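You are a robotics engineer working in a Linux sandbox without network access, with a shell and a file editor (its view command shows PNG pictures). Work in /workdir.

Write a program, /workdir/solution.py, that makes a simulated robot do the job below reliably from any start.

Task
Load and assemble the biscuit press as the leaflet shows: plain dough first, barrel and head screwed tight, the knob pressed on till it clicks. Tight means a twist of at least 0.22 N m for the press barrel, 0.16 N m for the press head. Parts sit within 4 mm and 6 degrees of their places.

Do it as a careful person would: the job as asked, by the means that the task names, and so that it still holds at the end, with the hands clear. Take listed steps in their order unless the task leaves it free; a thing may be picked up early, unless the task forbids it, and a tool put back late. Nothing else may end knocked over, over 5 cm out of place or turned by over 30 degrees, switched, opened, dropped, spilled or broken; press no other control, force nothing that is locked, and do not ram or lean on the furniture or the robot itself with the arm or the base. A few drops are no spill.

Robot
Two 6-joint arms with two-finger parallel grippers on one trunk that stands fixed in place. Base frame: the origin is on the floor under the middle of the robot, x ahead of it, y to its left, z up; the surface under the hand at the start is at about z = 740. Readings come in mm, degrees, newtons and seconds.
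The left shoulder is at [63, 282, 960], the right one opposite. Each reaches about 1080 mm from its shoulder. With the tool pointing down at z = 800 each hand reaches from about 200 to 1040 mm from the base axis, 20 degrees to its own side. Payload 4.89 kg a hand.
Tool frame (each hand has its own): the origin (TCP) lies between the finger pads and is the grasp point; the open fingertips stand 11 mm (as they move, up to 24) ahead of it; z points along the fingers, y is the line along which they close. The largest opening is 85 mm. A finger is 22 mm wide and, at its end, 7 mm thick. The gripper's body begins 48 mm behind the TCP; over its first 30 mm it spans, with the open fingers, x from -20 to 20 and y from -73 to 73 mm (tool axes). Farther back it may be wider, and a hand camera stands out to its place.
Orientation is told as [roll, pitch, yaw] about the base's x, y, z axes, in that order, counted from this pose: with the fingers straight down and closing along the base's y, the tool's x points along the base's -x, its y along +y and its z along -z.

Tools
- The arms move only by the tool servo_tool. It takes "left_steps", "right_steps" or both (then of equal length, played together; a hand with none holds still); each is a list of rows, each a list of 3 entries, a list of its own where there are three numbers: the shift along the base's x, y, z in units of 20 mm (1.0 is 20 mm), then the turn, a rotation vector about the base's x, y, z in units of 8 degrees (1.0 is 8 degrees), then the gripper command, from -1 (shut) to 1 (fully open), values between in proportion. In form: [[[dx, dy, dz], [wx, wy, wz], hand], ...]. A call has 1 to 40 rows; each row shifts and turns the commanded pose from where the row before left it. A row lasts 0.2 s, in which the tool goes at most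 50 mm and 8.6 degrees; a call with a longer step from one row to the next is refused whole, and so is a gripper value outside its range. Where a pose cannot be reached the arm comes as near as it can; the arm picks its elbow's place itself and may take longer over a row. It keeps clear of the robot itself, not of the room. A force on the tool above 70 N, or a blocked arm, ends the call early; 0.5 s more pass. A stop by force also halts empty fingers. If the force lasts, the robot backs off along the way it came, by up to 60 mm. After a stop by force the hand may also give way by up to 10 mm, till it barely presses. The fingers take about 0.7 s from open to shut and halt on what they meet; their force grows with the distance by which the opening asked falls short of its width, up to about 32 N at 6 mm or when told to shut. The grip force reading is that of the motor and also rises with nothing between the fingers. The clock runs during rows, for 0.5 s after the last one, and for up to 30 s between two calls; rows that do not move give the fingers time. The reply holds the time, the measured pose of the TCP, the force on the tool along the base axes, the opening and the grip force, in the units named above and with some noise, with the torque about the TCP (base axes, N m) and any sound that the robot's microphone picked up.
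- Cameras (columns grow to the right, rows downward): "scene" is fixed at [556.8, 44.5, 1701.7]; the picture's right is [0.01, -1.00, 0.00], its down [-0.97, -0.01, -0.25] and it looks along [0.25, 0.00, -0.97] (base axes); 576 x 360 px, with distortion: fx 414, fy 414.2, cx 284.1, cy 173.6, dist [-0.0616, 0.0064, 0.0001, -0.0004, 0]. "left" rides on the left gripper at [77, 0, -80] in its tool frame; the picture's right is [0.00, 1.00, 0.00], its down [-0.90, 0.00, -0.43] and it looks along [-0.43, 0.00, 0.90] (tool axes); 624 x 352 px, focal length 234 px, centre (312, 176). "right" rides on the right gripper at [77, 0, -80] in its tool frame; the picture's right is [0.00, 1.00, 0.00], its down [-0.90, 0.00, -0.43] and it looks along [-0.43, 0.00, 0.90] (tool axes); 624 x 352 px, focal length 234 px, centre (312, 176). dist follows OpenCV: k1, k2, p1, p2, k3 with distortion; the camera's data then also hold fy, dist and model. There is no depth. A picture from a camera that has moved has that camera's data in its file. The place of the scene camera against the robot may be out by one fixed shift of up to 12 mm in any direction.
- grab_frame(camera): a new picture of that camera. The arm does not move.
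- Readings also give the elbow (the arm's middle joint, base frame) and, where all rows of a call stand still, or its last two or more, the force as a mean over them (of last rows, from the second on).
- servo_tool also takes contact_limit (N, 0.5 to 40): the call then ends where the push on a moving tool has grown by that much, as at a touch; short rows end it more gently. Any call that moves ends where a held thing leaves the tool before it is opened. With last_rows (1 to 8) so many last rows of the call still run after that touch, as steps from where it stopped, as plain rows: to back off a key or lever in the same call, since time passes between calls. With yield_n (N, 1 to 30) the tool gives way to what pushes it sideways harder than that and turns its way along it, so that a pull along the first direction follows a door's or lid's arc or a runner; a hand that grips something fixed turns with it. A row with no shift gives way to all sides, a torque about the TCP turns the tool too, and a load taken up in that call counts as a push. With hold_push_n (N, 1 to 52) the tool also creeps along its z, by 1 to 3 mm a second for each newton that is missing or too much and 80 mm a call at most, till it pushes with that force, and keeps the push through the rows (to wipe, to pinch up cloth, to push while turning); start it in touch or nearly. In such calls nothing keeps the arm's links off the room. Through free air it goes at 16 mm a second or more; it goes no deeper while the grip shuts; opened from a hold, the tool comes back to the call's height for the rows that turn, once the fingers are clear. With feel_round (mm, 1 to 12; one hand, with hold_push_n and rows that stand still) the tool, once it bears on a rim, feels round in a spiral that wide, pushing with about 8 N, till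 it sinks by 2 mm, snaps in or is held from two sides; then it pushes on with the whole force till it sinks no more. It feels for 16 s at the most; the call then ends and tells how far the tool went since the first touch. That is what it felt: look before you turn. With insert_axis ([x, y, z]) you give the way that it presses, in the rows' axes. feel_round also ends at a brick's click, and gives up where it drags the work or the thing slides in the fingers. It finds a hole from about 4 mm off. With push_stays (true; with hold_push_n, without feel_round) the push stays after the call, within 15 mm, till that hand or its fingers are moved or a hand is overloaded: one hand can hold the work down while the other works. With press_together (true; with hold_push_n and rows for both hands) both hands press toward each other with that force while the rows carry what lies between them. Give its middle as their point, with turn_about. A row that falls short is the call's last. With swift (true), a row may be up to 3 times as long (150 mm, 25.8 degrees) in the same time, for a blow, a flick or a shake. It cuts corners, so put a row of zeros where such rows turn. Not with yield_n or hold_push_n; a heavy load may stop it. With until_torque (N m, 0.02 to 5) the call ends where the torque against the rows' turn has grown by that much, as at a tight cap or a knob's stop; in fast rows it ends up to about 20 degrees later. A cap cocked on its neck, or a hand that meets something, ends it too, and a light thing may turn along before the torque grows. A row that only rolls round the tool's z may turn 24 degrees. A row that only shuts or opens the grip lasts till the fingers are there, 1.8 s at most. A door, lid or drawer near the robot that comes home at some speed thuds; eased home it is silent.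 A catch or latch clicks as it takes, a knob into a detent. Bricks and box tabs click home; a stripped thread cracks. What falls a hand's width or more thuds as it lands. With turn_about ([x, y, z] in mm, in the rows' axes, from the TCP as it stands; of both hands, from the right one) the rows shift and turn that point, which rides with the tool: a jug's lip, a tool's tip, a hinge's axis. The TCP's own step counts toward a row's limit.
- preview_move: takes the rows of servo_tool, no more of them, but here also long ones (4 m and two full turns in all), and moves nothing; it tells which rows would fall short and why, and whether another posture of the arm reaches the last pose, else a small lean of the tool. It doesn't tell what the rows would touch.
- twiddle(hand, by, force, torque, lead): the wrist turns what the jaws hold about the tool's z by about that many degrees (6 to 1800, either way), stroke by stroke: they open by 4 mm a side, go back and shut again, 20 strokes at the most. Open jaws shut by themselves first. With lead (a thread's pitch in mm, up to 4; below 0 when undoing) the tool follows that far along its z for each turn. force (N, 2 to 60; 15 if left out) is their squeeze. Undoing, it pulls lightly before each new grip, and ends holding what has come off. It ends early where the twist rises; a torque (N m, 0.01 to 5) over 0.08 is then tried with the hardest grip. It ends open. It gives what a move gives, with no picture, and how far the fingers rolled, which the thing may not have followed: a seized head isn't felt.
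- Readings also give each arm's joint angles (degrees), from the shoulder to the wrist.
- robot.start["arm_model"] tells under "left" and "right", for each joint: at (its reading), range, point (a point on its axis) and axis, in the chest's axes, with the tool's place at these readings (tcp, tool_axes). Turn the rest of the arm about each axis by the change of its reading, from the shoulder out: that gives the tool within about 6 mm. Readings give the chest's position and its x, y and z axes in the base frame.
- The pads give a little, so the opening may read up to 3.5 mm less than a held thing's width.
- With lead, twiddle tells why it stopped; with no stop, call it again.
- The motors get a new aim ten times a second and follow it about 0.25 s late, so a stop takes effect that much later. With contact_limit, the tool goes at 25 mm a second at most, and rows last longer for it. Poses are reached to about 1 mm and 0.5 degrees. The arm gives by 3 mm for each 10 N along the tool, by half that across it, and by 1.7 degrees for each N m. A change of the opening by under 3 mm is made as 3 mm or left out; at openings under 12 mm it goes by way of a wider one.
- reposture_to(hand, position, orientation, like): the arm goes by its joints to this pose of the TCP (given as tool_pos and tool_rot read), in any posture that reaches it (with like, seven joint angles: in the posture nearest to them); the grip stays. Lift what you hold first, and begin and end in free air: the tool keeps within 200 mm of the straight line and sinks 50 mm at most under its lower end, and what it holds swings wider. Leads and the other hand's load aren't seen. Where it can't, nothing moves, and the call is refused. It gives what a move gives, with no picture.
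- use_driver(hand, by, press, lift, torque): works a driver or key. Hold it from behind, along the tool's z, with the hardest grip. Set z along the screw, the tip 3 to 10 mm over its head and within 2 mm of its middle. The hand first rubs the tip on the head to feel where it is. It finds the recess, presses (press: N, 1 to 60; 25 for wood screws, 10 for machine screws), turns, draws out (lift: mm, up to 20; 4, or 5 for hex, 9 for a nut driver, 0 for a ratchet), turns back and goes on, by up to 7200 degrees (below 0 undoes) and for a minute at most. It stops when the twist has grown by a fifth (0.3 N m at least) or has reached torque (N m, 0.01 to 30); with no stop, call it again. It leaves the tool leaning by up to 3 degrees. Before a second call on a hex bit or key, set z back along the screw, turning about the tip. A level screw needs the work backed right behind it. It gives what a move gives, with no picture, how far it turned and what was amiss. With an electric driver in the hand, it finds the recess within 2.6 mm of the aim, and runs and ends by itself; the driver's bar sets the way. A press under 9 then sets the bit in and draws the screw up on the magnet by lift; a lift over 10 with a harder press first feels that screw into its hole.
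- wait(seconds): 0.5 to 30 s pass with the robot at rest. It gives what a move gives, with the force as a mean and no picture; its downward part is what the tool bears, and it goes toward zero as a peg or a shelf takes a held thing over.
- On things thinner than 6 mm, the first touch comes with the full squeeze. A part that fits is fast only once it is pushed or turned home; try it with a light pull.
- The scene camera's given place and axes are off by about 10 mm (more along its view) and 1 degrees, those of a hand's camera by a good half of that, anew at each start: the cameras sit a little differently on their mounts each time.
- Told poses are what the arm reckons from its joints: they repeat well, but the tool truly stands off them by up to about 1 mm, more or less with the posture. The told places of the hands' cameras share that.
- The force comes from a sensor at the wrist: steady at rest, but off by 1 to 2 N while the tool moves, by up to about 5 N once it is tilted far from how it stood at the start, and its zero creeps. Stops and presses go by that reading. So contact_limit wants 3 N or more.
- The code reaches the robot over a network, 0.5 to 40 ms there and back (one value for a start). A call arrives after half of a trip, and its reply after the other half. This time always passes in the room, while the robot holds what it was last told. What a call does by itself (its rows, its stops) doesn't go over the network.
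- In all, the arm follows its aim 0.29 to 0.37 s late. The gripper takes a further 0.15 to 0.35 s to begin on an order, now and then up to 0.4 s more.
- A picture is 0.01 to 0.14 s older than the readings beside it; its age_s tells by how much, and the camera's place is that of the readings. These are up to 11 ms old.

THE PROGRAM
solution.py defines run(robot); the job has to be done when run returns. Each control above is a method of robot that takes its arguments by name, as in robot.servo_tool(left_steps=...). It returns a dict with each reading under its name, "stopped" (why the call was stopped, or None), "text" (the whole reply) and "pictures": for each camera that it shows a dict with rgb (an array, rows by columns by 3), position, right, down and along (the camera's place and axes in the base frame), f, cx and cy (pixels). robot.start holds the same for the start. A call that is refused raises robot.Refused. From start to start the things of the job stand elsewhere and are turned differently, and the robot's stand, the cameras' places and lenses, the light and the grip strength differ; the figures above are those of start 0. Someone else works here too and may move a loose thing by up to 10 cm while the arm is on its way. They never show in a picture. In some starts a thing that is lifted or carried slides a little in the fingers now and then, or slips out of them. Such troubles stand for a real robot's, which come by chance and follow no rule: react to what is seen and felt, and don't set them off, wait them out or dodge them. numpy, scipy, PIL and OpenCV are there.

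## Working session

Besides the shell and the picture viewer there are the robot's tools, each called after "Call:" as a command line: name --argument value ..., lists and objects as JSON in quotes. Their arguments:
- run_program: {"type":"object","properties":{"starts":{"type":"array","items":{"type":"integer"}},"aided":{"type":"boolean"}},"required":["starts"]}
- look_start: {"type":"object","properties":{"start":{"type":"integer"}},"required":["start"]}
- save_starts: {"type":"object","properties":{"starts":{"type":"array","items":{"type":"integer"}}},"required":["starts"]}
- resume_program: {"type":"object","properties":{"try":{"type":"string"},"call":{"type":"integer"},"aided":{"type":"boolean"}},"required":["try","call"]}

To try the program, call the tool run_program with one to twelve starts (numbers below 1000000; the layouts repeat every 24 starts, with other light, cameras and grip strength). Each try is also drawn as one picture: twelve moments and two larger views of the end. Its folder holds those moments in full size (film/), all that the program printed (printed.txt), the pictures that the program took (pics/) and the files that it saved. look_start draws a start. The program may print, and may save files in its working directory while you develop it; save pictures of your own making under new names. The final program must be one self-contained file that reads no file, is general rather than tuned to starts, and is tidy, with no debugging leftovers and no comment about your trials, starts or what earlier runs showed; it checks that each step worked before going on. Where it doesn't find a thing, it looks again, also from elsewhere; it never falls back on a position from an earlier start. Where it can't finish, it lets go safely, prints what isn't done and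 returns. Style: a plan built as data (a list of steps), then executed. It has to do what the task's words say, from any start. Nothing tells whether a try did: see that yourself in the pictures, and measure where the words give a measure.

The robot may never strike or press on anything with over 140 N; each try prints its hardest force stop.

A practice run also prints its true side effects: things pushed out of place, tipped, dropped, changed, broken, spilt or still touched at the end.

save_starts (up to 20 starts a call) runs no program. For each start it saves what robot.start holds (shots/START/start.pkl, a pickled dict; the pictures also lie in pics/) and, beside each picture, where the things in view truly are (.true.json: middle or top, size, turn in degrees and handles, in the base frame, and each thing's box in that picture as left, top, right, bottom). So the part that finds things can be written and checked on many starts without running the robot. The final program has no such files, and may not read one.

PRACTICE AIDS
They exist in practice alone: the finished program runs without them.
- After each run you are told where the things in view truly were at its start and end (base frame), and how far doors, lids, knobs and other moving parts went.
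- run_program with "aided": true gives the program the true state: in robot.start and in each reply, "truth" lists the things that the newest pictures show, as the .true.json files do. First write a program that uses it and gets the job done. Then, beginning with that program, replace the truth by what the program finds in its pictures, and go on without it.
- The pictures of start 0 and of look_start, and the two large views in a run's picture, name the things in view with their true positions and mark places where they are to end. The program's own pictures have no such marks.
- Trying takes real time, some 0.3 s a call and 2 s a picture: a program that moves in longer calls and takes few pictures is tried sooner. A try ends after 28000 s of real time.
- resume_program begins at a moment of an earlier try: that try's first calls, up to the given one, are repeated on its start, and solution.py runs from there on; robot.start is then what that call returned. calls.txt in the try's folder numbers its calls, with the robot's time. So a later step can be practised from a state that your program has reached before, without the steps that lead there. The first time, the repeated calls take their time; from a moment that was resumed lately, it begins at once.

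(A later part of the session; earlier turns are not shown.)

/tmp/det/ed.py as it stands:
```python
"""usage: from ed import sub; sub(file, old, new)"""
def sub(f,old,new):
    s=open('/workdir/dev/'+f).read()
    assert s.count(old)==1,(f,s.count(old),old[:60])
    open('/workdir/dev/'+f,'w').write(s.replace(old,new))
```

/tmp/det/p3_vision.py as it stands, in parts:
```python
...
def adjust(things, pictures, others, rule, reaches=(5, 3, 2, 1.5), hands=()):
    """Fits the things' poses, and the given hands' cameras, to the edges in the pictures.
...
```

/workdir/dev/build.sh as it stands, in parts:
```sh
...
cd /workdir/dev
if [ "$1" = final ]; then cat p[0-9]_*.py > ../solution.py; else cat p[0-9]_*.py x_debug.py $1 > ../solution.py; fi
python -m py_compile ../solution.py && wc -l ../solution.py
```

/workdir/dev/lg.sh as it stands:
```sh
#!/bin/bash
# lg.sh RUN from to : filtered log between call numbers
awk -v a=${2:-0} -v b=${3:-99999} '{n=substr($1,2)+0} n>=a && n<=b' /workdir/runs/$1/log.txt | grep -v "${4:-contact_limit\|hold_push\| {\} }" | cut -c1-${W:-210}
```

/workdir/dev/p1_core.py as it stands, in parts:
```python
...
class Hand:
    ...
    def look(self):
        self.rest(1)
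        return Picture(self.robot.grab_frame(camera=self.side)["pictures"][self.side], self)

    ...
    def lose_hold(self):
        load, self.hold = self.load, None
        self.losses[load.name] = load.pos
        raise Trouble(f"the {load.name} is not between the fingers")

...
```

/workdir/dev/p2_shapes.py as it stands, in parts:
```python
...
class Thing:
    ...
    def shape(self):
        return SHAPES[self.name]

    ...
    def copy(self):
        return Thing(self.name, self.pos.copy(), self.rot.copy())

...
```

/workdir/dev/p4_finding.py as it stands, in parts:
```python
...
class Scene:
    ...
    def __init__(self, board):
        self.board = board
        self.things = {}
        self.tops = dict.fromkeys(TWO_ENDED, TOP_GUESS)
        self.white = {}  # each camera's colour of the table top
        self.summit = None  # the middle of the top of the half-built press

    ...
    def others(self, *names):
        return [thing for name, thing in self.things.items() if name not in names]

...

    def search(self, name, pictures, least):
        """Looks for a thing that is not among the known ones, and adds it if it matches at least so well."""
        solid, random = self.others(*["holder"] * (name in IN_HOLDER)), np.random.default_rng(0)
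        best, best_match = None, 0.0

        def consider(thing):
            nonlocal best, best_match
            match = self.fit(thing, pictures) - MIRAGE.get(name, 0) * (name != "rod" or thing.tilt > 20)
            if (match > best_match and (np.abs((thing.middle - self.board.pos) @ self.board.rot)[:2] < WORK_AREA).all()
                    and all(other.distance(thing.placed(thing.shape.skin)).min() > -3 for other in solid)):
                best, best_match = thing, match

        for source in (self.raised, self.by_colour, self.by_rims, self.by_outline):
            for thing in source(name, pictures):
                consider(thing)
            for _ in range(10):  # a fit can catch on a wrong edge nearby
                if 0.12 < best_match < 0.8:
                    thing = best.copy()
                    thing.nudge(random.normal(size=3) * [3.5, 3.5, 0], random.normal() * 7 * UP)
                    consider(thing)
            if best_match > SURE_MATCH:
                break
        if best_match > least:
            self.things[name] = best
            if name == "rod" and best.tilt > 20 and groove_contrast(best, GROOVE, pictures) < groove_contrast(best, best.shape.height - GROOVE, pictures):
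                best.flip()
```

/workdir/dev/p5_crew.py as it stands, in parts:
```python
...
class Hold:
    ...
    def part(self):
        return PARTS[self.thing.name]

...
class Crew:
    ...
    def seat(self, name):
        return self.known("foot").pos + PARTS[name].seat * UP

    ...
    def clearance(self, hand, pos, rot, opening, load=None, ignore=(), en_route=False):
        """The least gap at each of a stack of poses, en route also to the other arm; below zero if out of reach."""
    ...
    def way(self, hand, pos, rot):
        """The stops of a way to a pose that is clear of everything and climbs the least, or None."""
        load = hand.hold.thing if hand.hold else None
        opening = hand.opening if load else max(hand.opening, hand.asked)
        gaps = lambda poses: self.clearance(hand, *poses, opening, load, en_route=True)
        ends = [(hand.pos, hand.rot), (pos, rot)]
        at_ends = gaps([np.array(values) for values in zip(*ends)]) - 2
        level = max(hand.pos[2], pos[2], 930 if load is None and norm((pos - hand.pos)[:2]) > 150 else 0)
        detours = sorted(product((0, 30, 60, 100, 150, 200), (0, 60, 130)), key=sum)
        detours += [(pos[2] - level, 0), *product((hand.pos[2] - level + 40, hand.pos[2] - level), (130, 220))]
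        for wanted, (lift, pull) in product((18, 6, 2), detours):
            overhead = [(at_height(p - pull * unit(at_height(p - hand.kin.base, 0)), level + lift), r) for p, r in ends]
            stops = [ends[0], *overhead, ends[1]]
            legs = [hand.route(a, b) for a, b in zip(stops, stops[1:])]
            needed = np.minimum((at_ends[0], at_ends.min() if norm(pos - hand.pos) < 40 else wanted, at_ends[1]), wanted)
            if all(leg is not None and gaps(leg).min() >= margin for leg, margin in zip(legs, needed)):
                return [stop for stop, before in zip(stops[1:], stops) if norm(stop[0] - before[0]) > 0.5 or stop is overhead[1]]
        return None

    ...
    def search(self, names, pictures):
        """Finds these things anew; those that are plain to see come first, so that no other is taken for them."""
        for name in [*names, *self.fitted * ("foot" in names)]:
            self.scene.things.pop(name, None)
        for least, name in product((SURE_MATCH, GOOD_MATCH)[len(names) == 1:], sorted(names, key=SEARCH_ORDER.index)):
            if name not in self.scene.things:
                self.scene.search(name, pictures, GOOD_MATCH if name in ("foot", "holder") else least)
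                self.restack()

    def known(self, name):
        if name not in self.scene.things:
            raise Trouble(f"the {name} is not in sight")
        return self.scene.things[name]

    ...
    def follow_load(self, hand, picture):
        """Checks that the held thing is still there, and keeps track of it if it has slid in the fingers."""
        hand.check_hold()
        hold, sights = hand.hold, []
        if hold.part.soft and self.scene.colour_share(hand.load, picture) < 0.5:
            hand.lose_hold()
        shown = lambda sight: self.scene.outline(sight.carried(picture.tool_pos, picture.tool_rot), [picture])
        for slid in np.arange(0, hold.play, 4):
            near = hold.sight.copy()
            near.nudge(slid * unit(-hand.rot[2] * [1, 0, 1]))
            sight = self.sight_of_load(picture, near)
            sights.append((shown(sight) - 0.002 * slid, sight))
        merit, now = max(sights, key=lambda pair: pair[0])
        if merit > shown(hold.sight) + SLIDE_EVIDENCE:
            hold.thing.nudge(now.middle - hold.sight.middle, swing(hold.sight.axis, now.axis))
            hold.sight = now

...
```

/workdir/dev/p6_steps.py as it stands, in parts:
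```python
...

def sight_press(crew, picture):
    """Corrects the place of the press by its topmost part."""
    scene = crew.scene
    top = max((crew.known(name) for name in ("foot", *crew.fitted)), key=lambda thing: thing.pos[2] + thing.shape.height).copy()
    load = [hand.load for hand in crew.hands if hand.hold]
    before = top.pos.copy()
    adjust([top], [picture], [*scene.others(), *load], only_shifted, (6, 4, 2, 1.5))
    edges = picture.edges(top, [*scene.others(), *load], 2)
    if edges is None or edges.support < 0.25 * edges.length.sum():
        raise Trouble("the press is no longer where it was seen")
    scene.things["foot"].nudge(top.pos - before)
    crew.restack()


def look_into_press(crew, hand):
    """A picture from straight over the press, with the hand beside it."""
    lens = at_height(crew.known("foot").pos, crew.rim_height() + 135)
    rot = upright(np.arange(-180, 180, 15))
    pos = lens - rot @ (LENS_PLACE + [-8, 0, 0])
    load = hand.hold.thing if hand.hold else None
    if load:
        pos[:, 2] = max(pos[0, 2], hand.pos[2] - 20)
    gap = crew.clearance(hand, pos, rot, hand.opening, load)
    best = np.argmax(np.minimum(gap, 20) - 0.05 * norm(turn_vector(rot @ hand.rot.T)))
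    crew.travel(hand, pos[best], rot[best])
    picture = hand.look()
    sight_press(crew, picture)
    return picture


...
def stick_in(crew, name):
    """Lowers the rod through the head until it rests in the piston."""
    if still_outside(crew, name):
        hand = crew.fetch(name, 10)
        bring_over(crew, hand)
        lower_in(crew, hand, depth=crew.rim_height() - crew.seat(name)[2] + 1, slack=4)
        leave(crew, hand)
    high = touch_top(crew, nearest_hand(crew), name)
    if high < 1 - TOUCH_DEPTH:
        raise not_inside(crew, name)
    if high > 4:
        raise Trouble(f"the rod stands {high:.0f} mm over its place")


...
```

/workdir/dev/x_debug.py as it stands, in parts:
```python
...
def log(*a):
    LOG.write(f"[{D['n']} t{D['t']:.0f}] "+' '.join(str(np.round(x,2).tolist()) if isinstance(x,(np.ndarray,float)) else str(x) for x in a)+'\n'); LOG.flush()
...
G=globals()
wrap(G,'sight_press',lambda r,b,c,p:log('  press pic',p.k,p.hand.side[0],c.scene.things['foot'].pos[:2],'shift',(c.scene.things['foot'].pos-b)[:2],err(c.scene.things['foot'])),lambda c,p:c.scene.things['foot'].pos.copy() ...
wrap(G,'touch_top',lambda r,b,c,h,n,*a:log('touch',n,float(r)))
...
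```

View /workdir/v.png

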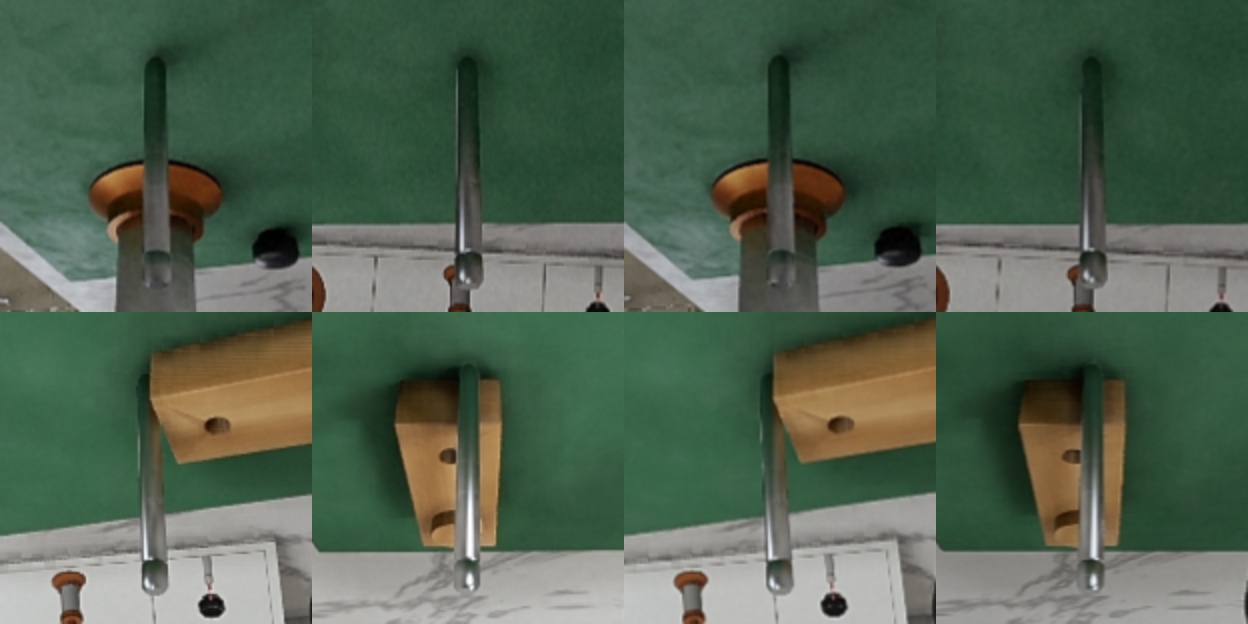

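```bash
cd /workdir/dev; cat > /tmp/e.py <<'EOF'
from ed import sub
sub('p4_finding.py','''        self.things = {}
        self.tops''','''        self.things = {}
        self.former = {}  # where things were before they were looked for anew
        self.tops''')
sub('p4_finding.py','''    def search(self, name, pictures, least):''','''    def as_before(self, name, pictures):
        return [self.former[name].copy()] if name in self.former else []

    def forget(self, name):
        if name in self.things:
            self.former[name] = self.things.pop(name)

    def search(self, name, pictures, least):''')
sub('p4_finding.py','self.by_rims, self.by_outline):','self.by_rims, self.by_outline, self.as_before):')
sub('p5_crew.py','''            self.scene.things.pop(name, None)
''','''            self.scene.forget(name)
''')
sub('p5_crew.py','''            hand.lose_hold()
        shown =''','''            hand.lose_hold()
        if hold.part.slender and abs(hold.lean) > 45:  # across the fingers, its outline does not tell its distance
            return
        shown =''')
sub('p6_steps.py','''def sight_press(crew, picture):
    """Corrects the place of the press by its topmost part."""
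    scene = crew.scene
    top = max((crew.known(name) for name in ("foot", *crew.fitted)), key=lambda thing: thing.pos[2] + thing.shape.height).copy()
    load = [hand.load for hand in crew.hands if hand.hold]
    before = top.pos.copy()
    adjust([top], [picture], [*scene.others(), *load], only_shifted, (6, 4, 2, 1.5))
    edges = picture.edges(top, [*scene.others(), *load], 2)
''','''def sight_press(crew, picture, but=None):
    """Corrects the place of the press by its topmost part, if the picture takes that in."""
    scene, parts = crew.scene, [crew.known(name) for name in ("foot", *crew.fitted) if name != but]
    top = max(parts, key=lambda thing: thing.pos[2] + thing.shape.height).copy()
    around, before = scene.others(but) + [hand.load for hand in crew.hands if hand.hold], top.pos.copy()
    edges = picture.edges(top, around, 2)
    if edges is None or edges.length.sum() < 40:
        return
    adjust([top], [picture], around, only_shifted, (6, 4, 2, 1.5))
    edges = picture.edges(top, around, 2)
''')
sub('p6_steps.py','''    load = hand.hold.thing if hand.hold else None
    if load:
        pos[:, 2] = max(pos[0, 2], hand.pos[2] - 20)
    gap = crew.clearance(hand, pos, rot, hand.opening, load)
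''','''    gap = crew.clearance(hand, pos, rot, hand.opening)
''')
sub('p6_steps.py','''    picture = hand.look()
    sight_press(crew, picture)
    return picture''','''    picture = hand.look()
    sight_press(crew, picture, but="rod")  # seen end on, it tells too little
    return picture''')
sub('p6_steps.py','''crew.seat(name)[2] + 1, slack=4)''','''crew.seat(name)[2] + 1, slack=12)''')
sub('x_debug.py','''lambda r,b,c,p:log('  press pic\'''','''lambda r,b,c,p,**k:log('  press pic\'''')
sub('x_debug.py','''lambda c,p:c.scene.things['foot'].pos.copy())''','''lambda c,p,**k:c.scene.things['foot'].pos.copy())''')
EOF
PYTHONPATH=. python /tmp/e.py; ./lg.sh 089_start243 0 99999 | grep -v "^\[[0-9]* t[0-9]*\]     [lr] " | grep -n -i "disc\|TROUBLE" | head -50
```

```text
10:[121 t184] !! TROUBLE <run_path>.Trouble: the cocoa is not between the fingers
30:[419 t592] search disc [78] 2 [887.0, 183.0, 793.0] err [-0.2, 0.6, -0.0] tilt 0.0/0 m=1.08 0.3s
31:[421 t596] pick disc left [886.84, 182.59, 808.73] yaw 30 slant 0 lean 0.0 open 65.2 cost 1.66
32:[432 t607]   load disc pic 82 seen-exp [0.0, 0.0, 0.0] [0.0, -0.0, -0.0] true-exp [0.23, -0.12, -0.41] 0 col 0.78 sq 27.5
34:[434 t610] ## DROP disc [830.37, 130.14, 912.99] 0
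35:[438 t616] !! TROUBLE <run_path>.Trouble: the disc is not between the fingers
37:[448 t627]   truth moved star disc [887.0, 182.0, 813.0] [829.0, 132.0, 753.0] 0
38:[494 t709] search disc [93] 2 [829.0, 132.0, 753.0] err [-0.1, 0.2, -0.0] tilt 0.0/0 m=1.09 0.6s
39:[497 t715] pick disc left [828.85, 132.19, 773.73] yaw 15 slant 0 lean 0.0 open 65.2 cost 10.49
40:[515 t736] !! TROUBLE <run_path>.Trouble: the disc is not between the fingers
42:[526 t748]   truth moved star disc [829.0, 132.0, 753.0] [831.0, 126.0, 753.0] 0
43:[573 t828] search disc [106] 2 [831.0, 126.0, 753.0] err [0.5, -0.3, 0.0] tilt 0.0/0 m=1.05 0.6s
44:[576 t839] pick disc left [831.48, 125.65, 773.74] yaw -165 slant 0 lean 0.0 open 65.2 cost 18.31
45:[589 t855] !! TROUBLE <run_path>.Trouble: the disc is not between the fingers
47:[600 t871]   truth moved star disc [831.0, 126.0, 753.0] [837.0, 113.0, 753.0] 0
48:[646 t950] search disc [119] 2 [837.0, 114.0, 753.0] err [0.0, 0.7, 0.0] tilt 0.0/0 m=1.06 0.5s
49:[648 t956] pick disc left [837.01, 113.72, 773.74] yaw 0 slant 0 lean 0.0 open 65.2 cost 20.99
50:[655 t964] !! TROUBLE <run_path>.Trouble: the fingers met something at the disc
52:[712 t1057] search disc [132] 2 [837.0, 114.0, 753.0] err [-0.1, 0.6, 0.0] tilt 0.0/0 m=1.08 0.5s
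53:[714 t1063] pick disc left [836.87, 113.56, 773.74] yaw 0 slant 0 lean 0.0 open 65.2 cost 21.55
54:[721 t1071] !! TROUBLE <run_path>.Trouble: the fingers met something at the disc
56:[777 t1164] search disc [145] 2 [837.0, 114.0, 753.0] err [0.1, 0.6, 0.0] tilt 0.0/0 m=1.05 0.6s
57:[779 t1170] pick disc left [837.11, 113.61, 773.74] yaw 0 slant 0 lean 0.0 open 65.2 cost 20.98
58:[786 t1178] !! TROUBLE <run_path>.Trouble: the fingers met something at the disc
60:[843 t1272] search disc [158] 2 [837.0, 114.0, 753.0] err [0.1, 0.7, -0.0] tilt 0.0/0 m=1.01 0.7s
61:[845 t1278] pick disc left [837.12, 113.65, 773.73] yaw 0 slant 0 lean 0.0 open 65.2 cost 20.99
62:[852 t1286] !! TROUBLE <run_path>.Trouble: the fingers met something at the disc
64:[908 t1381] search disc [171] 2 [837.0, 114.0, 753.0] err [0.1, 0.8, 0.0] tilt 0.0/0 m=1.06 0.6s
65:[910 t1386] pick disc left [837.05, 113.76, 773.74] yaw 0 slant 0 lean 0.0 open 65.2 cost 21.53
66:[917 t1394] !! TROUBLE <run_path>.Trouble: the fingers met something at the disc
67:[921 t1400] == end lay the disc in the foot False cpu 109s
```

```bash
cd /workdir/dev; W=230 ./lg.sh 089_start243 496 515 zzzz; echo; W=230 ./lg.sh 089_start243 576 589 zzzz; echo; W=230 ./lg.sh 089_start243 648 655 zzzz; echo; W=230 ./lg.sh 089_start243 714 721 zzzz;  python pics.py 089_start243 95 121 120 96
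```

```text
[497 t715] pick disc left [828.85, 132.19, 773.73] yaw 15 slant 0 lean 0.0 open 65.2 cost 10.49
[501 t720]     l 9 [0.27, 0.47, -35.88] {'contact_limit': 5} [829.1, 132.7, 773.7] F [-0.4, 0.1, 1.5] T 0.02 w 64.7 0.1  []
[511 t730]     l 5 [0.0, 0.0, -5.0] {'contact_limit': 3} [829.2, 132.3, 771.4] F [-0.3, 0.5, 1.1] T 0.02 w 54.0 0.1 in row 5 (left hand): the force on the tool changed by as much as w []
[513 t732]     l 3 [0.0, 0.0, -3.0] {'contact_limit': 3} [829.2, 132.2, 771.4] F [-0.5, 0.5, 1.1] T 0.02 w 54.0 0.0 in row 3 (left hand): the force on the tool changed by as much as w []
[515 t736] !! TROUBLE <run_path>.Trouble: the disc is not between the fingers

[576 t839] pick disc left [831.48, 125.65, 773.74] yaw -165 slant 0 lean 0.0 open 65.2 cost 18.31
[580 t844]     l 9 [0.14, 0.57, -35.96] {'contact_limit': 5} [831.2, 125.7, 773.6] F [-0.3, 0.6, 0.9] T 0.03 w 65.2 0.1  []
[584 t848]     l 5 [0.0, 0.0, -5.0] {'contact_limit': 3} [831.2, 125.8, 771.6] F [0.0, 0.7, 1.5] T 0.02 w 54.3 0.1 in row 5 (left hand): the force on the tool changed by as much as w []
[586 t851]     l 4 [0.0, 0.0, -3.1] {'contact_limit': 3} [831.4, 126.1, 771.6] F [-0.2, 0.5, 1.3] T 0.01 w 54.3 0.2 in row 4 (left hand): the force on the tool changed by as much as w []
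[588 t854]     l 1 [0.0, 0.0, 0.0] {} [832.4, 126.6, 777.5] F [-1.5, 1.6, 3.9] T 0.01 w 0.0 18.7 in row 1 (left hand): the held thing left the tool; the commanded p []
[589 t855] !! TROUBLE <run_path>.Trouble: the disc is not between the fingers

[648 t956] pick disc left [837.01, 113.72, 773.74] yaw 0 slant 0 lean 0.0 open 65.2 cost 20.99
[652 t960]     l 10 [0.08, 0.16, -36.27] {'contact_limit': 5} [837.4, 113.9, 783.4] F [-0.6, 0.4, 2.3] T 0.01 w 64.7 0.0 in row 10 (left hand): the force on the tool changed by as much as  []
[654 t963]     l 3 [0.02, 0.04, -9.77] {'contact_limit': 5} [837.9, 113.9, 783.4] F [-0.7, 0.2, 2.6] T 0.0 w 64.7 0.1 in row 3 (left hand): the force on the tool changed by as much as w []
[655 t964] !! TROUBLE <run_path>.Trouble: the fingers met something at the disc

[714 t1063] pick disc left [836.87, 113.56, 773.74] yaw 0 slant 0 lean 0.0 open 65.2 cost 21.55
[718 t1067]     l 9 [0.35, 0.29, -35.87] {'contact_limit': 5} [837.4, 113.1, 783.6] F [-0.7, 0.7, 1.4] T 0.02 w 64.7 0.0 in row 9 (left hand): the force on the tool changed by as much as w []
[720 t1070]     l 3 [0.1, 0.08, -9.87] {'contact_limit': 5} [837.6, 113.3, 783.3] F [-0.8, 0.1, 1.4] T 0.02 w 64.7 0.1 in row 3 (left hand): the force on the tool changed by as much as w []
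[721 t1071] !! TROUBLE <run_path>.Trouble: the fingers met something at the disc
```

View /workdir/v.png

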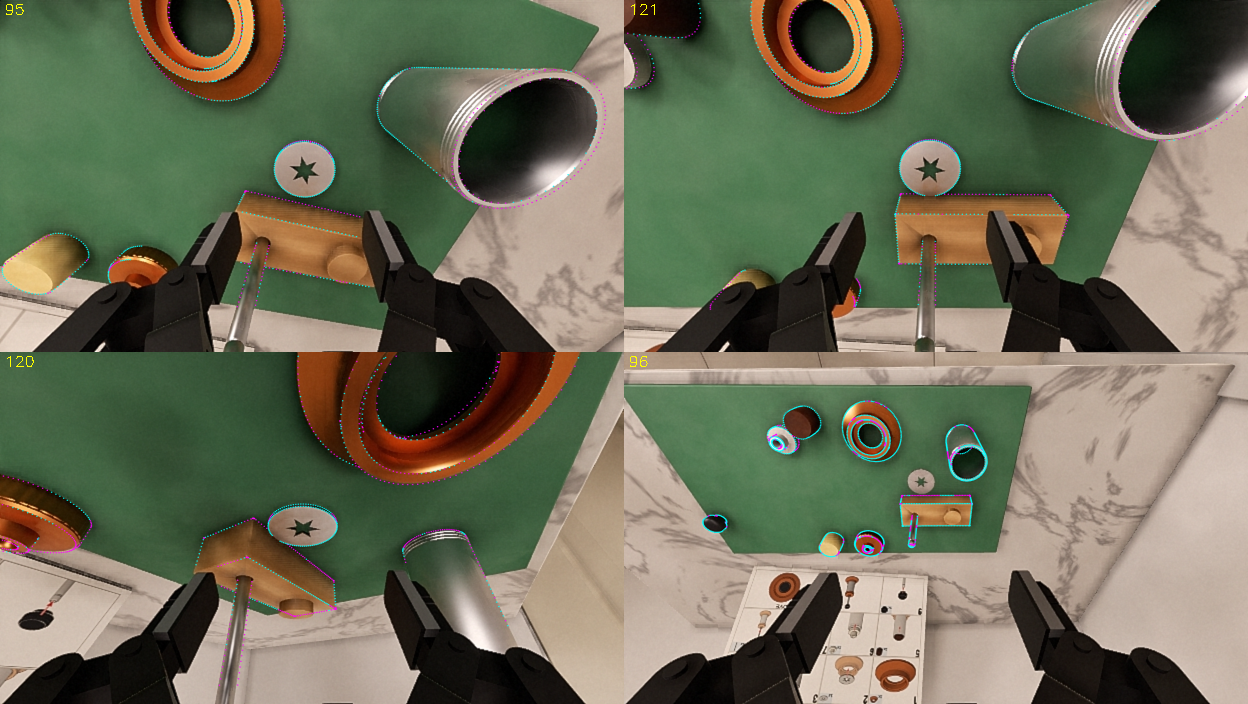

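```bash
cd /workdir/runs; python - <<'EOF'
import glob,re
for f in sorted(glob.glob('0[5-9]*/log.txt')):
    L=open(f).read().splitlines()
    for i,l in enumerate(L):
        m=re.search(r'pick disc (\w+) \[([-\d.]+), ([-\d.]+), ([-\d.]+)\] yaw (\S+) slant (\S+)',l)
        if m and float(m[4])<790:
            res=next((x for x in L[i+1:] if 'TROUBLE' in x or 'picked' in x),'')
            w=[re.search(r'\} \[.*?, ([\d.]+)\] F .* w ([\d.]+)',x) for x in L[i+1:i+8] if 'contact_limit\': 3' in x]
            print(f[:13],m[1][0],m[2],m[3],m[4],'yaw',m[5],m[6],[(x[1],x[2]) for x in w if x][:1],res.split('] ',1)[-1][:95])
EOF
```

```text
069_start139/ l 697.7 272.95 776.68 yaw 0 9 [] !! TROUBLE <run_path>.Trouble: the disc is no longer where it was seen
069_start139/ l 675.9 263.53 767.0 yaw 0 39 [] !! TROUBLE <run_path>.Trouble: the disc is no longer where it was seen
072_start134/ l 795.61 110.12 773.74 yaw 15 0 [] !! TROUBLE <run_path>.Trouble: the disc is not between the fingers
072_start134/ l 798.72 100.66 773.74 yaw 0 0 [] !! TROUBLE <run_path>.Trouble: the disc is not between the fingers
072_start134/ l 799.82 91.28 773.74 yaw 15 0 [] !! TROUBLE <run_path>.Trouble: the disc is not between the fingers
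072_start134/ l 797.24 108.33 773.74 yaw 15 0 [] !! TROUBLE <run_path>.Trouble: the disc is not between the fingers
072_start134/ l 886.97 83.98 773.74 yaw 0 0 [] !! TROUBLE <run_path>.Trouble: the disc is not between the fingers
072_start134/ l 887.31 97.09 773.74 yaw 0 0 [] !! TROUBLE <run_path>.Trouble: the disc is not between the fingers
072_start134/ l 887.59 100.64 773.74 yaw 0 0 [] !! TROUBLE <run_path>.Trouble: the disc is not between the fingers
072_start134/ l 888.41 106.89 773.74 yaw 0 0 [] !! TROUBLE <run_path>.Trouble: the disc is not between the fingers
073_start134/ l 795.68 110.17 773.74 yaw 15 0 [('772.2', '54.0')] picked w 48.4 in hand [-0.04, 0.0, 21.59] [0.0, -0.0, -1.0]
074_start142/ l 914.86 274.2 773.73 yaw 0 0 [('770.5', '54.4')] picked w 48.1 in hand [0.33, -0.0, 20.11] [-0.01, 0.0, -1.0]
089_start240/ l 783.1 78.27 773.73 yaw 45 0 [('772.3', '54.9')] picked w 47.6 in hand [0.14, -0.0, 21.6] [-0.01, 0.0, -1.0]
089_start243/ l 828.85 132.19 773.73 yaw 15 0 [('771.4', '54.0')] !! TROUBLE <run_path>.Trouble: the disc is not between the fingers
089_start243/ l 831.48 125.65 773.74 yaw -165 0 [('771.6', '54.3')] !! TROUBLE <run_path>.Trouble: the disc is not between the fingers
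089_start243/ l 837.01 113.72 773.74 yaw 0 0 [] !! TROUBLE <run_path>.Trouble: the fingers met something at the disc
089_start243/ l 836.87 113.56 773.74 yaw 0 0 [] !! TROUBLE <run_path>.Trouble: the fingers met something at the disc
089_start243/ l 837.11 113.61 773.74 yaw 0 0 [] !! TROUBLE <run_path>.Trouble: the fingers met something at the disc
089_start243/ l 837.12 113.65 773.73 yaw 0 0 [] !! TROUBLE <run_path>.Trouble: the fingers met something at the disc
089_start243/ l 837.05 113.76 773.74 yaw 0 0 [] !! TROUBLE <run_path>.Trouble: the fingers met something at the disc
089_start246/ l 719.14 48.74 773.74 yaw -60 0 [('772.3', '53.9')] picked w 47.5 in hand [0.08, 0.0, 21.8] [0.0, -0.0, -1.0]
089_start247/ l 814.47 408.33 773.74 yaw -30 0 [('770.9', '54.7')] picked w 48.3 in hand [-0.03, -0.0, 20.61] [0.0, 0.0, -1.0]
089_start247/ l 878.6 213.42 773.73 yaw 75 0 [('770.8', '54.4')] picked w 48.3 in hand [-0.01, -0.0, 20.41] [0.0, 0.0, -1.0]
089_start248/ l 801.83 67.32 773.74 yaw 60 0 [('772.6', '54.3')] !! TROUBLE <run_path>.Trouble: the disc is not between the fingers
089_start248/ l 806.97 64.1 773.74 yaw 45 0 [('772.6', '54.0')] picked w 48.0 in hand [-0.23, -0.0, 21.7] [0.0, 0.0, -1.0]
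089_start251/ l 752.34 96.56 773.74 yaw 0 0 [('771.8', '54.8')] picked w 48.5 in hand [0.26, 0.0, 21.4] [-0.01, -0.0, -1.0]
```

```bash
cd /workdir/runs; ls | sed 's/_.*//' | uniq -c | awk '$1>3' | tr '\n' ' '; echo; for f in 068*/log.txt 075*/log.txt; do grep -H "TROUBLE" $f | sed 's/<run_path>.Trouble://; s/\/log.txt//' | cut -c1-130; done
```

```text
      4 021      10 022      10 023       4 030       4 031      12 047      10 057      12 063      12 068      12 069      12 075       6 078       4 082       4 086       4 088      12 089 
068_start120:[206 t300] !! TROUBLE  the barrel is not between the fingers
068_start120:[282 t420] !! TROUBLE  the barrel is not between the fingers
068_start120:[385 t590] !! TROUBLE  the barrel is not between the fingers
068_start123:[263 t383] !! TROUBLE  the barrel is not between the fingers
068_start123:[652 t924] !! TROUBLE  the head is not between the fingers
068_start124:[318 t446] !! TROUBLE  the barrel takes no thread
068_start125:[302 t419] !! TROUBLE  the barrel takes no thread
068_start125:[420 t587] !! TROUBLE  the barrel is not between the fingers
068_start125:[620 t891] !! TROUBLE  the steadying hand has not got the press
068_start126:[328 t469] !! TROUBLE  the barrel takes no thread
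068_start131:[345 t473] !! TROUBLE  the barrel takes no thread
075_start156:[664 t981] !! TROUBLE  the head is not between the fingers
075_start156:[760 t1135] !! TROUBLE  the left hand met something on its way
075_start156:[867 t1288] !! TROUBLE  the left hand met something on its way
075_start156:[980 t1461] !! TROUBLE  the left hand met something on its way
075_start156:[1086 t1612] !! TROUBLE  the left hand met something on its way
075_start156:[1187 t1777] !! TROUBLE  the left hand met something on its way
075_start156:[1290 t1927] !! TROUBLE  the left hand met something on its way
075_start156:[1388 t2088] !! TROUBLE  the left hand met something on its way
075_start159:[313 t427] !! TROUBLE  the barrel takes no thread
075_start160:[430 t622] !! TROUBLE  the cocoa is not between the fingers
075_start161:[337 t485] !! TROUBLE  the barrel takes no thread
075_start161:[817 t1161] !! TROUBLE  the head is not between the fingers
075_start161:[938 t1379] !! TROUBLE  the press is no longer where it was seen
075_start162:[364 t531] !! TROUBLE  the steadying hand has not got the press
075_start163:[65 t121] !! TROUBLE  the foot is not between the fingers
075_start164:[334 t448] !! TROUBLE  the barrel takes no thread
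075_start167:[348 t462] !! TROUBLE  the barrel takes no thread
075_start167:[783 t1074] !! TROUBLE  the head is not between the fingers
075_start167:[896 t1248] !! TROUBLE  the head is not between the fingers
```

```bash
cd /workdir/dev; cat dry.py
```

```text
"""dry.py [-v] N ...: kinematic dry run of the planner. N<24 true layout; N>=24 layout N%24 with things shuffled."""
from lib import *
import pickle, traceback, os
from multiprocessing import Pool
cv2.setNumThreads(1)
import lib; G=vars(lib)
if not os.path.exists('layouts.pkl'):
    L={}
    for s in range(96,120):
        d=load(s); st=d['start']
        for p in st['pictures'].values(): p['rgb']=np.zeros((4,4,3),np.uint8)
        L[s%24]=(st,d['truth'])
    pickle.dump(L,open('layouts.pkl','wb'))
LAY=pickle.load(open('layouts.pkl','rb'))
def drop(t,sc):
    pts=t.placed(t.shape.rings).reshape(-1,3); t.nudge(np.array([0,0,(sc.floor(pts)-pts[:,2]).max()]))
def world(n):
    st,T=LAY[n%24]; W=true_things(T); rng=np.random.default_rng(n); board=W.pop('board'); board.pos[2]=740; sc=Scene(board)
    W['holder'].pos[2]=752; W['holder'].rot=turn(T['beech holder']['yaw']*UP)
    for k,nm in NAMES.items():
        o=T[nm]
        if k!='board' and o['tilt']>3 and k!='barrel':
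            t=Thing(k,STILL.copy(),turn((rng.uniform(0,360) if k=='knob' else -90)*UP)@turn([0,o['tilt'],0])); t.nudge(o['centre']-t.middle); drop(t,sc); W[k]=t
    if W['barrel'].tilt>45 and rng.random()<0.5: W['barrel'].flip()
    if n>=24:
        for k in rng.permutation(['foot','barrel','plain','cocoa','piston','head','knob','foot'])[:3]:
            for _ in range(50):
                t=W[k].copy(); t.nudge(heading(rng.uniform(0,360))*rng.uniform(30,100),rng.uniform(0,360)*UP)
                if k not in('foot','head') and n>=120 and rng.random()<0.4:
                    t.nudge(STILL,swing(t.axis,turn(rng.uniform(0,360)*UP)@turn([0,rng.choice(t.shape.rest_tilts),0])@UP))
                drop(t,sc); pts=t.placed(t.shape.hull)
                if (sc.floor(pts)==752).all() and all(o.distance(np.r_[pts,t.placed(t.shape.skin)]).min()>5 for kk,o in W.items() if kk!=k): W[k]=t; break
    if n>=240 and W['barrel'].tilt>45:
        t=W['barrel']; w=unit(np.cross(t.axis,UP))*rng.choice([-1,1])
        for _ in range(60):
            pts=t.placed(np.r_[t.shape.hull,t.shape.skin])+w
            if (sc.floor(pts)!=752).any() or any(o.distance(pts).min()<0.5 for kk,o in W.items() if kk!='barrel'): break
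            t.nudge(w)
    return st,board,W
class Fake:
    Refused=KeyboardInterrupt
    def __init__(s,st): s.start=st; s.calls=0; s.crew=None; s.worst=(99,''); s.slack=99; s.rows=0
    def servo_tool(s,left_steps=None,right_steps=None,**k):
        h=s.crew.hands[left_steps is None]; pos,rot=h.pos.copy(),h.rot.copy(); s.calls+=1; P=[]; R=[]
        for d,w,g in left_steps or right_steps:
            pos=pos+np.array(d)*20; rot=turn(np.array(w)*8)@rot; P.append(pos); R.append(rot); s.rows+=1
            assert norm(np.array(d))<=2.5 and (norm(np.array(w))<=8.6/8 or (norm(np.array(d))==0 and norm(np.cross(w,rot[:,2]))<0.02 and norm(np.array(w))<=3))
        s.slack=min(s.slack,h.kin.slack(np.array(P),np.array(R)).min())
        if s.slack<-8: raise RuntimeError(f'out of reach {h.side} {pos}')
        o=s.crew.other(h); gap=o.distance(hand_points(round(h.opening))@np.array(R).transpose(0,2,1)+np.array(P)[:,None]).min()
        if gap<s.worst[0]: s.worst=(round(gap),s.step)
        w=(g+1)*42.5; sq=0
        tip=pos+rot[:,2]*(tip_length(40)-3)
        if w<h.opening+0.1:
            for t in [*s.crew.scene.others()]+([h.load] if h.hold else []) if s.crew.scene else []:
                ys=np.arange(-44,44,0.2); pts=(tip-np.array([0,3,6,9])[:,None,None]*rot[:,2]+np.array([0,3])[:,None,None,None]*rot[:,2]+ys[:,None]*rot[:,1]); ins=(t.distance(pts)<0).any((0,1))
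                if ins.any() and w<np.ptp(ys[ins])<h.opening+2: 
                    sq=3
                    if not(t.name in PARTS and PARTS[t.name].soft): w=np.ptp(ys[ins])
        if g==-1 and getattr(s,'steady',None) and h is s.helper: w=s.steady
        elif g==-1 and s.step.startswith('tighten') and getattr(h,'was',0)==-1: w=h.opening
        h.was=g
        if h.hold and w<h.hold.width: w,sq=(w if h.hold.part.soft else h.hold.width),3
        e=Rotation.from_matrix(rot@FINGERS_DOWN.T).as_euler('xyz',degrees=True); n=h.side+'_'
        return {n+'tool_pos':pos,n+'tool_rot':e,n+'contact_force':STILL,n+'torque':STILL,n+'gripper_width':w,n+'grasp_force':sq,'text':'heard: snap'}
ORIG={k:G[k] for k in('touch_top','screw_on','carry_out','steadying_pose','steadied','bring_back')}; O={k:getattr(Crew,k) for k in('pick','set_down','__init__','shove','tip_up','survey')}; feel0=Hand.feel; roll0=Hand.roll
def one(n):
    st,board,W=world(n); rb=Fake(st); out=[]; t0=time.time(); ev=[]; S=dict(sunk=0,flipped=False)
    def init(c,r): O['__init__'](c,r); rb.crew=c
    Crew.__init__=init; Hand.look=lambda h:None; G['adjust']=lambda *a,**k:None
    Crew.find_the_board=lambda c:setattr(c,'scene',Scene(board)); Scene.calibrate=lambda sc,*a:sc.white.update(a=1)
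    def search(sc,k,p,least):
        t=W[k].copy()
        if t.axis@sc.tops.get(k,STILL)<0: t.flip()
        if k=='barrel': S['flipped']=t.axis@W[k].axis<0
        sc.things[k]=t
    Scene.search=search; Scene.gone=lambda *a:False; Scene.colour_share=lambda *a:1; Scene.match=lambda *a:1; Scene.fit=lambda *a:1; Scene.tinted=lambda *a:True
    Crew.sight_of_load=lambda c,p,near:near; Crew.follow_load=lambda *a:None; G['sight_press']=lambda *a:None; G['twist']=lambda *a:0.4
    def pick(c,h): ev.append(f'{h.thing.name}:{h.hand.side[0]}{h.lean:.0f}'); O['pick'](c,h)
    def set_down(c,h,*a,**k):
        nm=h.hold.thing.name; O['set_down'](c,h,*a,**k); t=c.scene.things[nm].copy()
        if t.tilt<PARTS[nm].rocking+5: t.nudge(STILL,swing(t.axis,UP))
        elif nm=='piston' and t.tilt<150: t.nudge(STILL,unit(swing(UP,t.axis))*(122-t.tilt))
        drop(t,c.scene)
        if nm=='barrel' and S['flipped']: t.flip()
        W[nm]=t; ev.append(f'>({t.middle[0]:.0f},{t.middle[1]:.0f},{t.tilt:.0f})')
    def shove(c,t):
        b=t.pos.copy(); out.append('shove '+t.name); O['shove'](c,t); W[t.name].nudge(t.pos-b); ev.append(f'shove{np.round(t.pos-b)}')
    Crew.shove=shove
    def tip_up(c,t):
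        r=O['tip_up'](c,t); ev.append(f'tip {r}')
        if r: w=W[t.name]=c.scene.things[t.name].copy(); w.nudge(STILL,swing(w.axis,UP)); drop(w,c.scene)
        else: out.append('no tip '+t.name)
        return r
    Crew.tip_up=tip_up
    Crew.pick=pick; Crew.set_down=set_down
    def touch(c,h,nm,*a): ORIG['touch_top'](c,h,nm,*a); return 0
    G['touch_top']=touch
    @contextmanager
    def steady(c,h,p,r,w):
        rb.steady=w; rb.helper=h; ev.append(f'[{h.side[0]} az{azimuth(r[:,2]):.0f} z{p[2]:.0f}]')
        with ORIG['steadied'](c,h,p,r,w): rb.steady=None; yield
    G['steadied']=steady
    def feel(h,by,*a,**k):
        c=rb.crew
        if rb.step.startswith('screw') and k.get('stride')==1 and h.hold and norm((h.load.pos-c.seat('foot'))[:2])<5 and not(h.hold.thing.name=='barrel' and S['flipped']):
            feel0(h,by+4*UP,*a,**k); S['sunk']=0; return 4
        if h.hold and by[2]<0:
            room=(h.load.placed(h.load.shape.hull)[:,2]-752).min(); by=by*min(1,max(room,0.01)/-by[2])
        return feel0(h,by,*a,**k)
    def roll(h,by,*a,**k):
        r=roll0(h,by,*a,**k)
        if k.get('until_torque'):
            d=min(-by/360*2.5,7.6-S['sunk']); h.pos[2]-=d; S['sunk']+=d
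            if S['sunk']>7.55: return False
            h.pos[2]-=0
        return r
    Hand.check_hold=lambda h:None; Hand.feel=feel; Hand.roll=roll; G['GIVE']=0
    rng=np.random.default_rng(n); when=rng.integers(2,11) if os.environ.get('MOVE') else -1
    def survey(c):
        if S.get('bb'): W['foot']=c.scene.things['foot'].copy()
        O['survey'](c)
    def bring(c):
        S['bb']=True; b=c.known('foot').pos.copy(); site=c.site.copy(); ORIG['bring_back'](c); S['bb']=False
        if norm(c.known('foot').pos-site)>5: out.append(f'STAYS at {b.round()} step {when}')
    Crew.survey=survey; G['bring_back']=bring
    def carry(c,s):
        rb.step=s.words
        if PLAN.index(s)==when:
            for _ in range(99):
                t=W['foot'].copy(); t.nudge(heading(rng.uniform(0,360))*rng.uniform(30,110)); pts=t.placed(t.shape.hull)
                if (c.scene.floor(pts)==752).all() and all(W[k].distance(np.r_[pts,t.placed(t.shape.skin)]).min()>8 for k in c.loose() if k!='foot'): W['foot']=t; break
            for h in c.hands: c.park(h)
            try: take_stock(c)
            except Trouble as e: out.append(f'stock {e}')
        return ORIG['carry_out'](c,s)
    G['carry_out']=carry
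    G['print']=lambda x:None if x.startswith('done') or 'tightened' in x else out.append(x)
    try: run(rb)
    except Exception: out.append(traceback.format_exc()[-500:])
    bad=[o for o in out if 'meets no thread' not in o]
    msgs=[o for o in dict.fromkeys(bad) if not o.startswith('NOT')]
    f=W['foot'].pos
    return f"{n} {'FAIL' if any(o.startswith(('NOT','Trace')) or 'Error' in o for o in out) else 'ok'} picks {sum(':' in e for e in ev)} foot {f[0]:.0f},{f[1]:.0f} {time.time()-t0:.0f}s slack {rb.slack:.0f} hands {rb.worst}", msgs, ' '.join(ev)
if __name__=='__main__':
    v='-v' in sys.argv; q='-q' in sys.argv; ns=[]
    for a in sys.argv[1:]:
        if a[0]!='-': ns+=list(range(*map(int,a.split(':')))) if ':' in a else [int(a)]
    for head,msgs,ev in Pool(2).imap(one,ns):
        if not q or msgs: sys.stdout.write(head+(' | '+' | '.join(msgs) if msgs else '')+('\n    '+ev if v else '')+'\n'); sys.stdout.flush()
```

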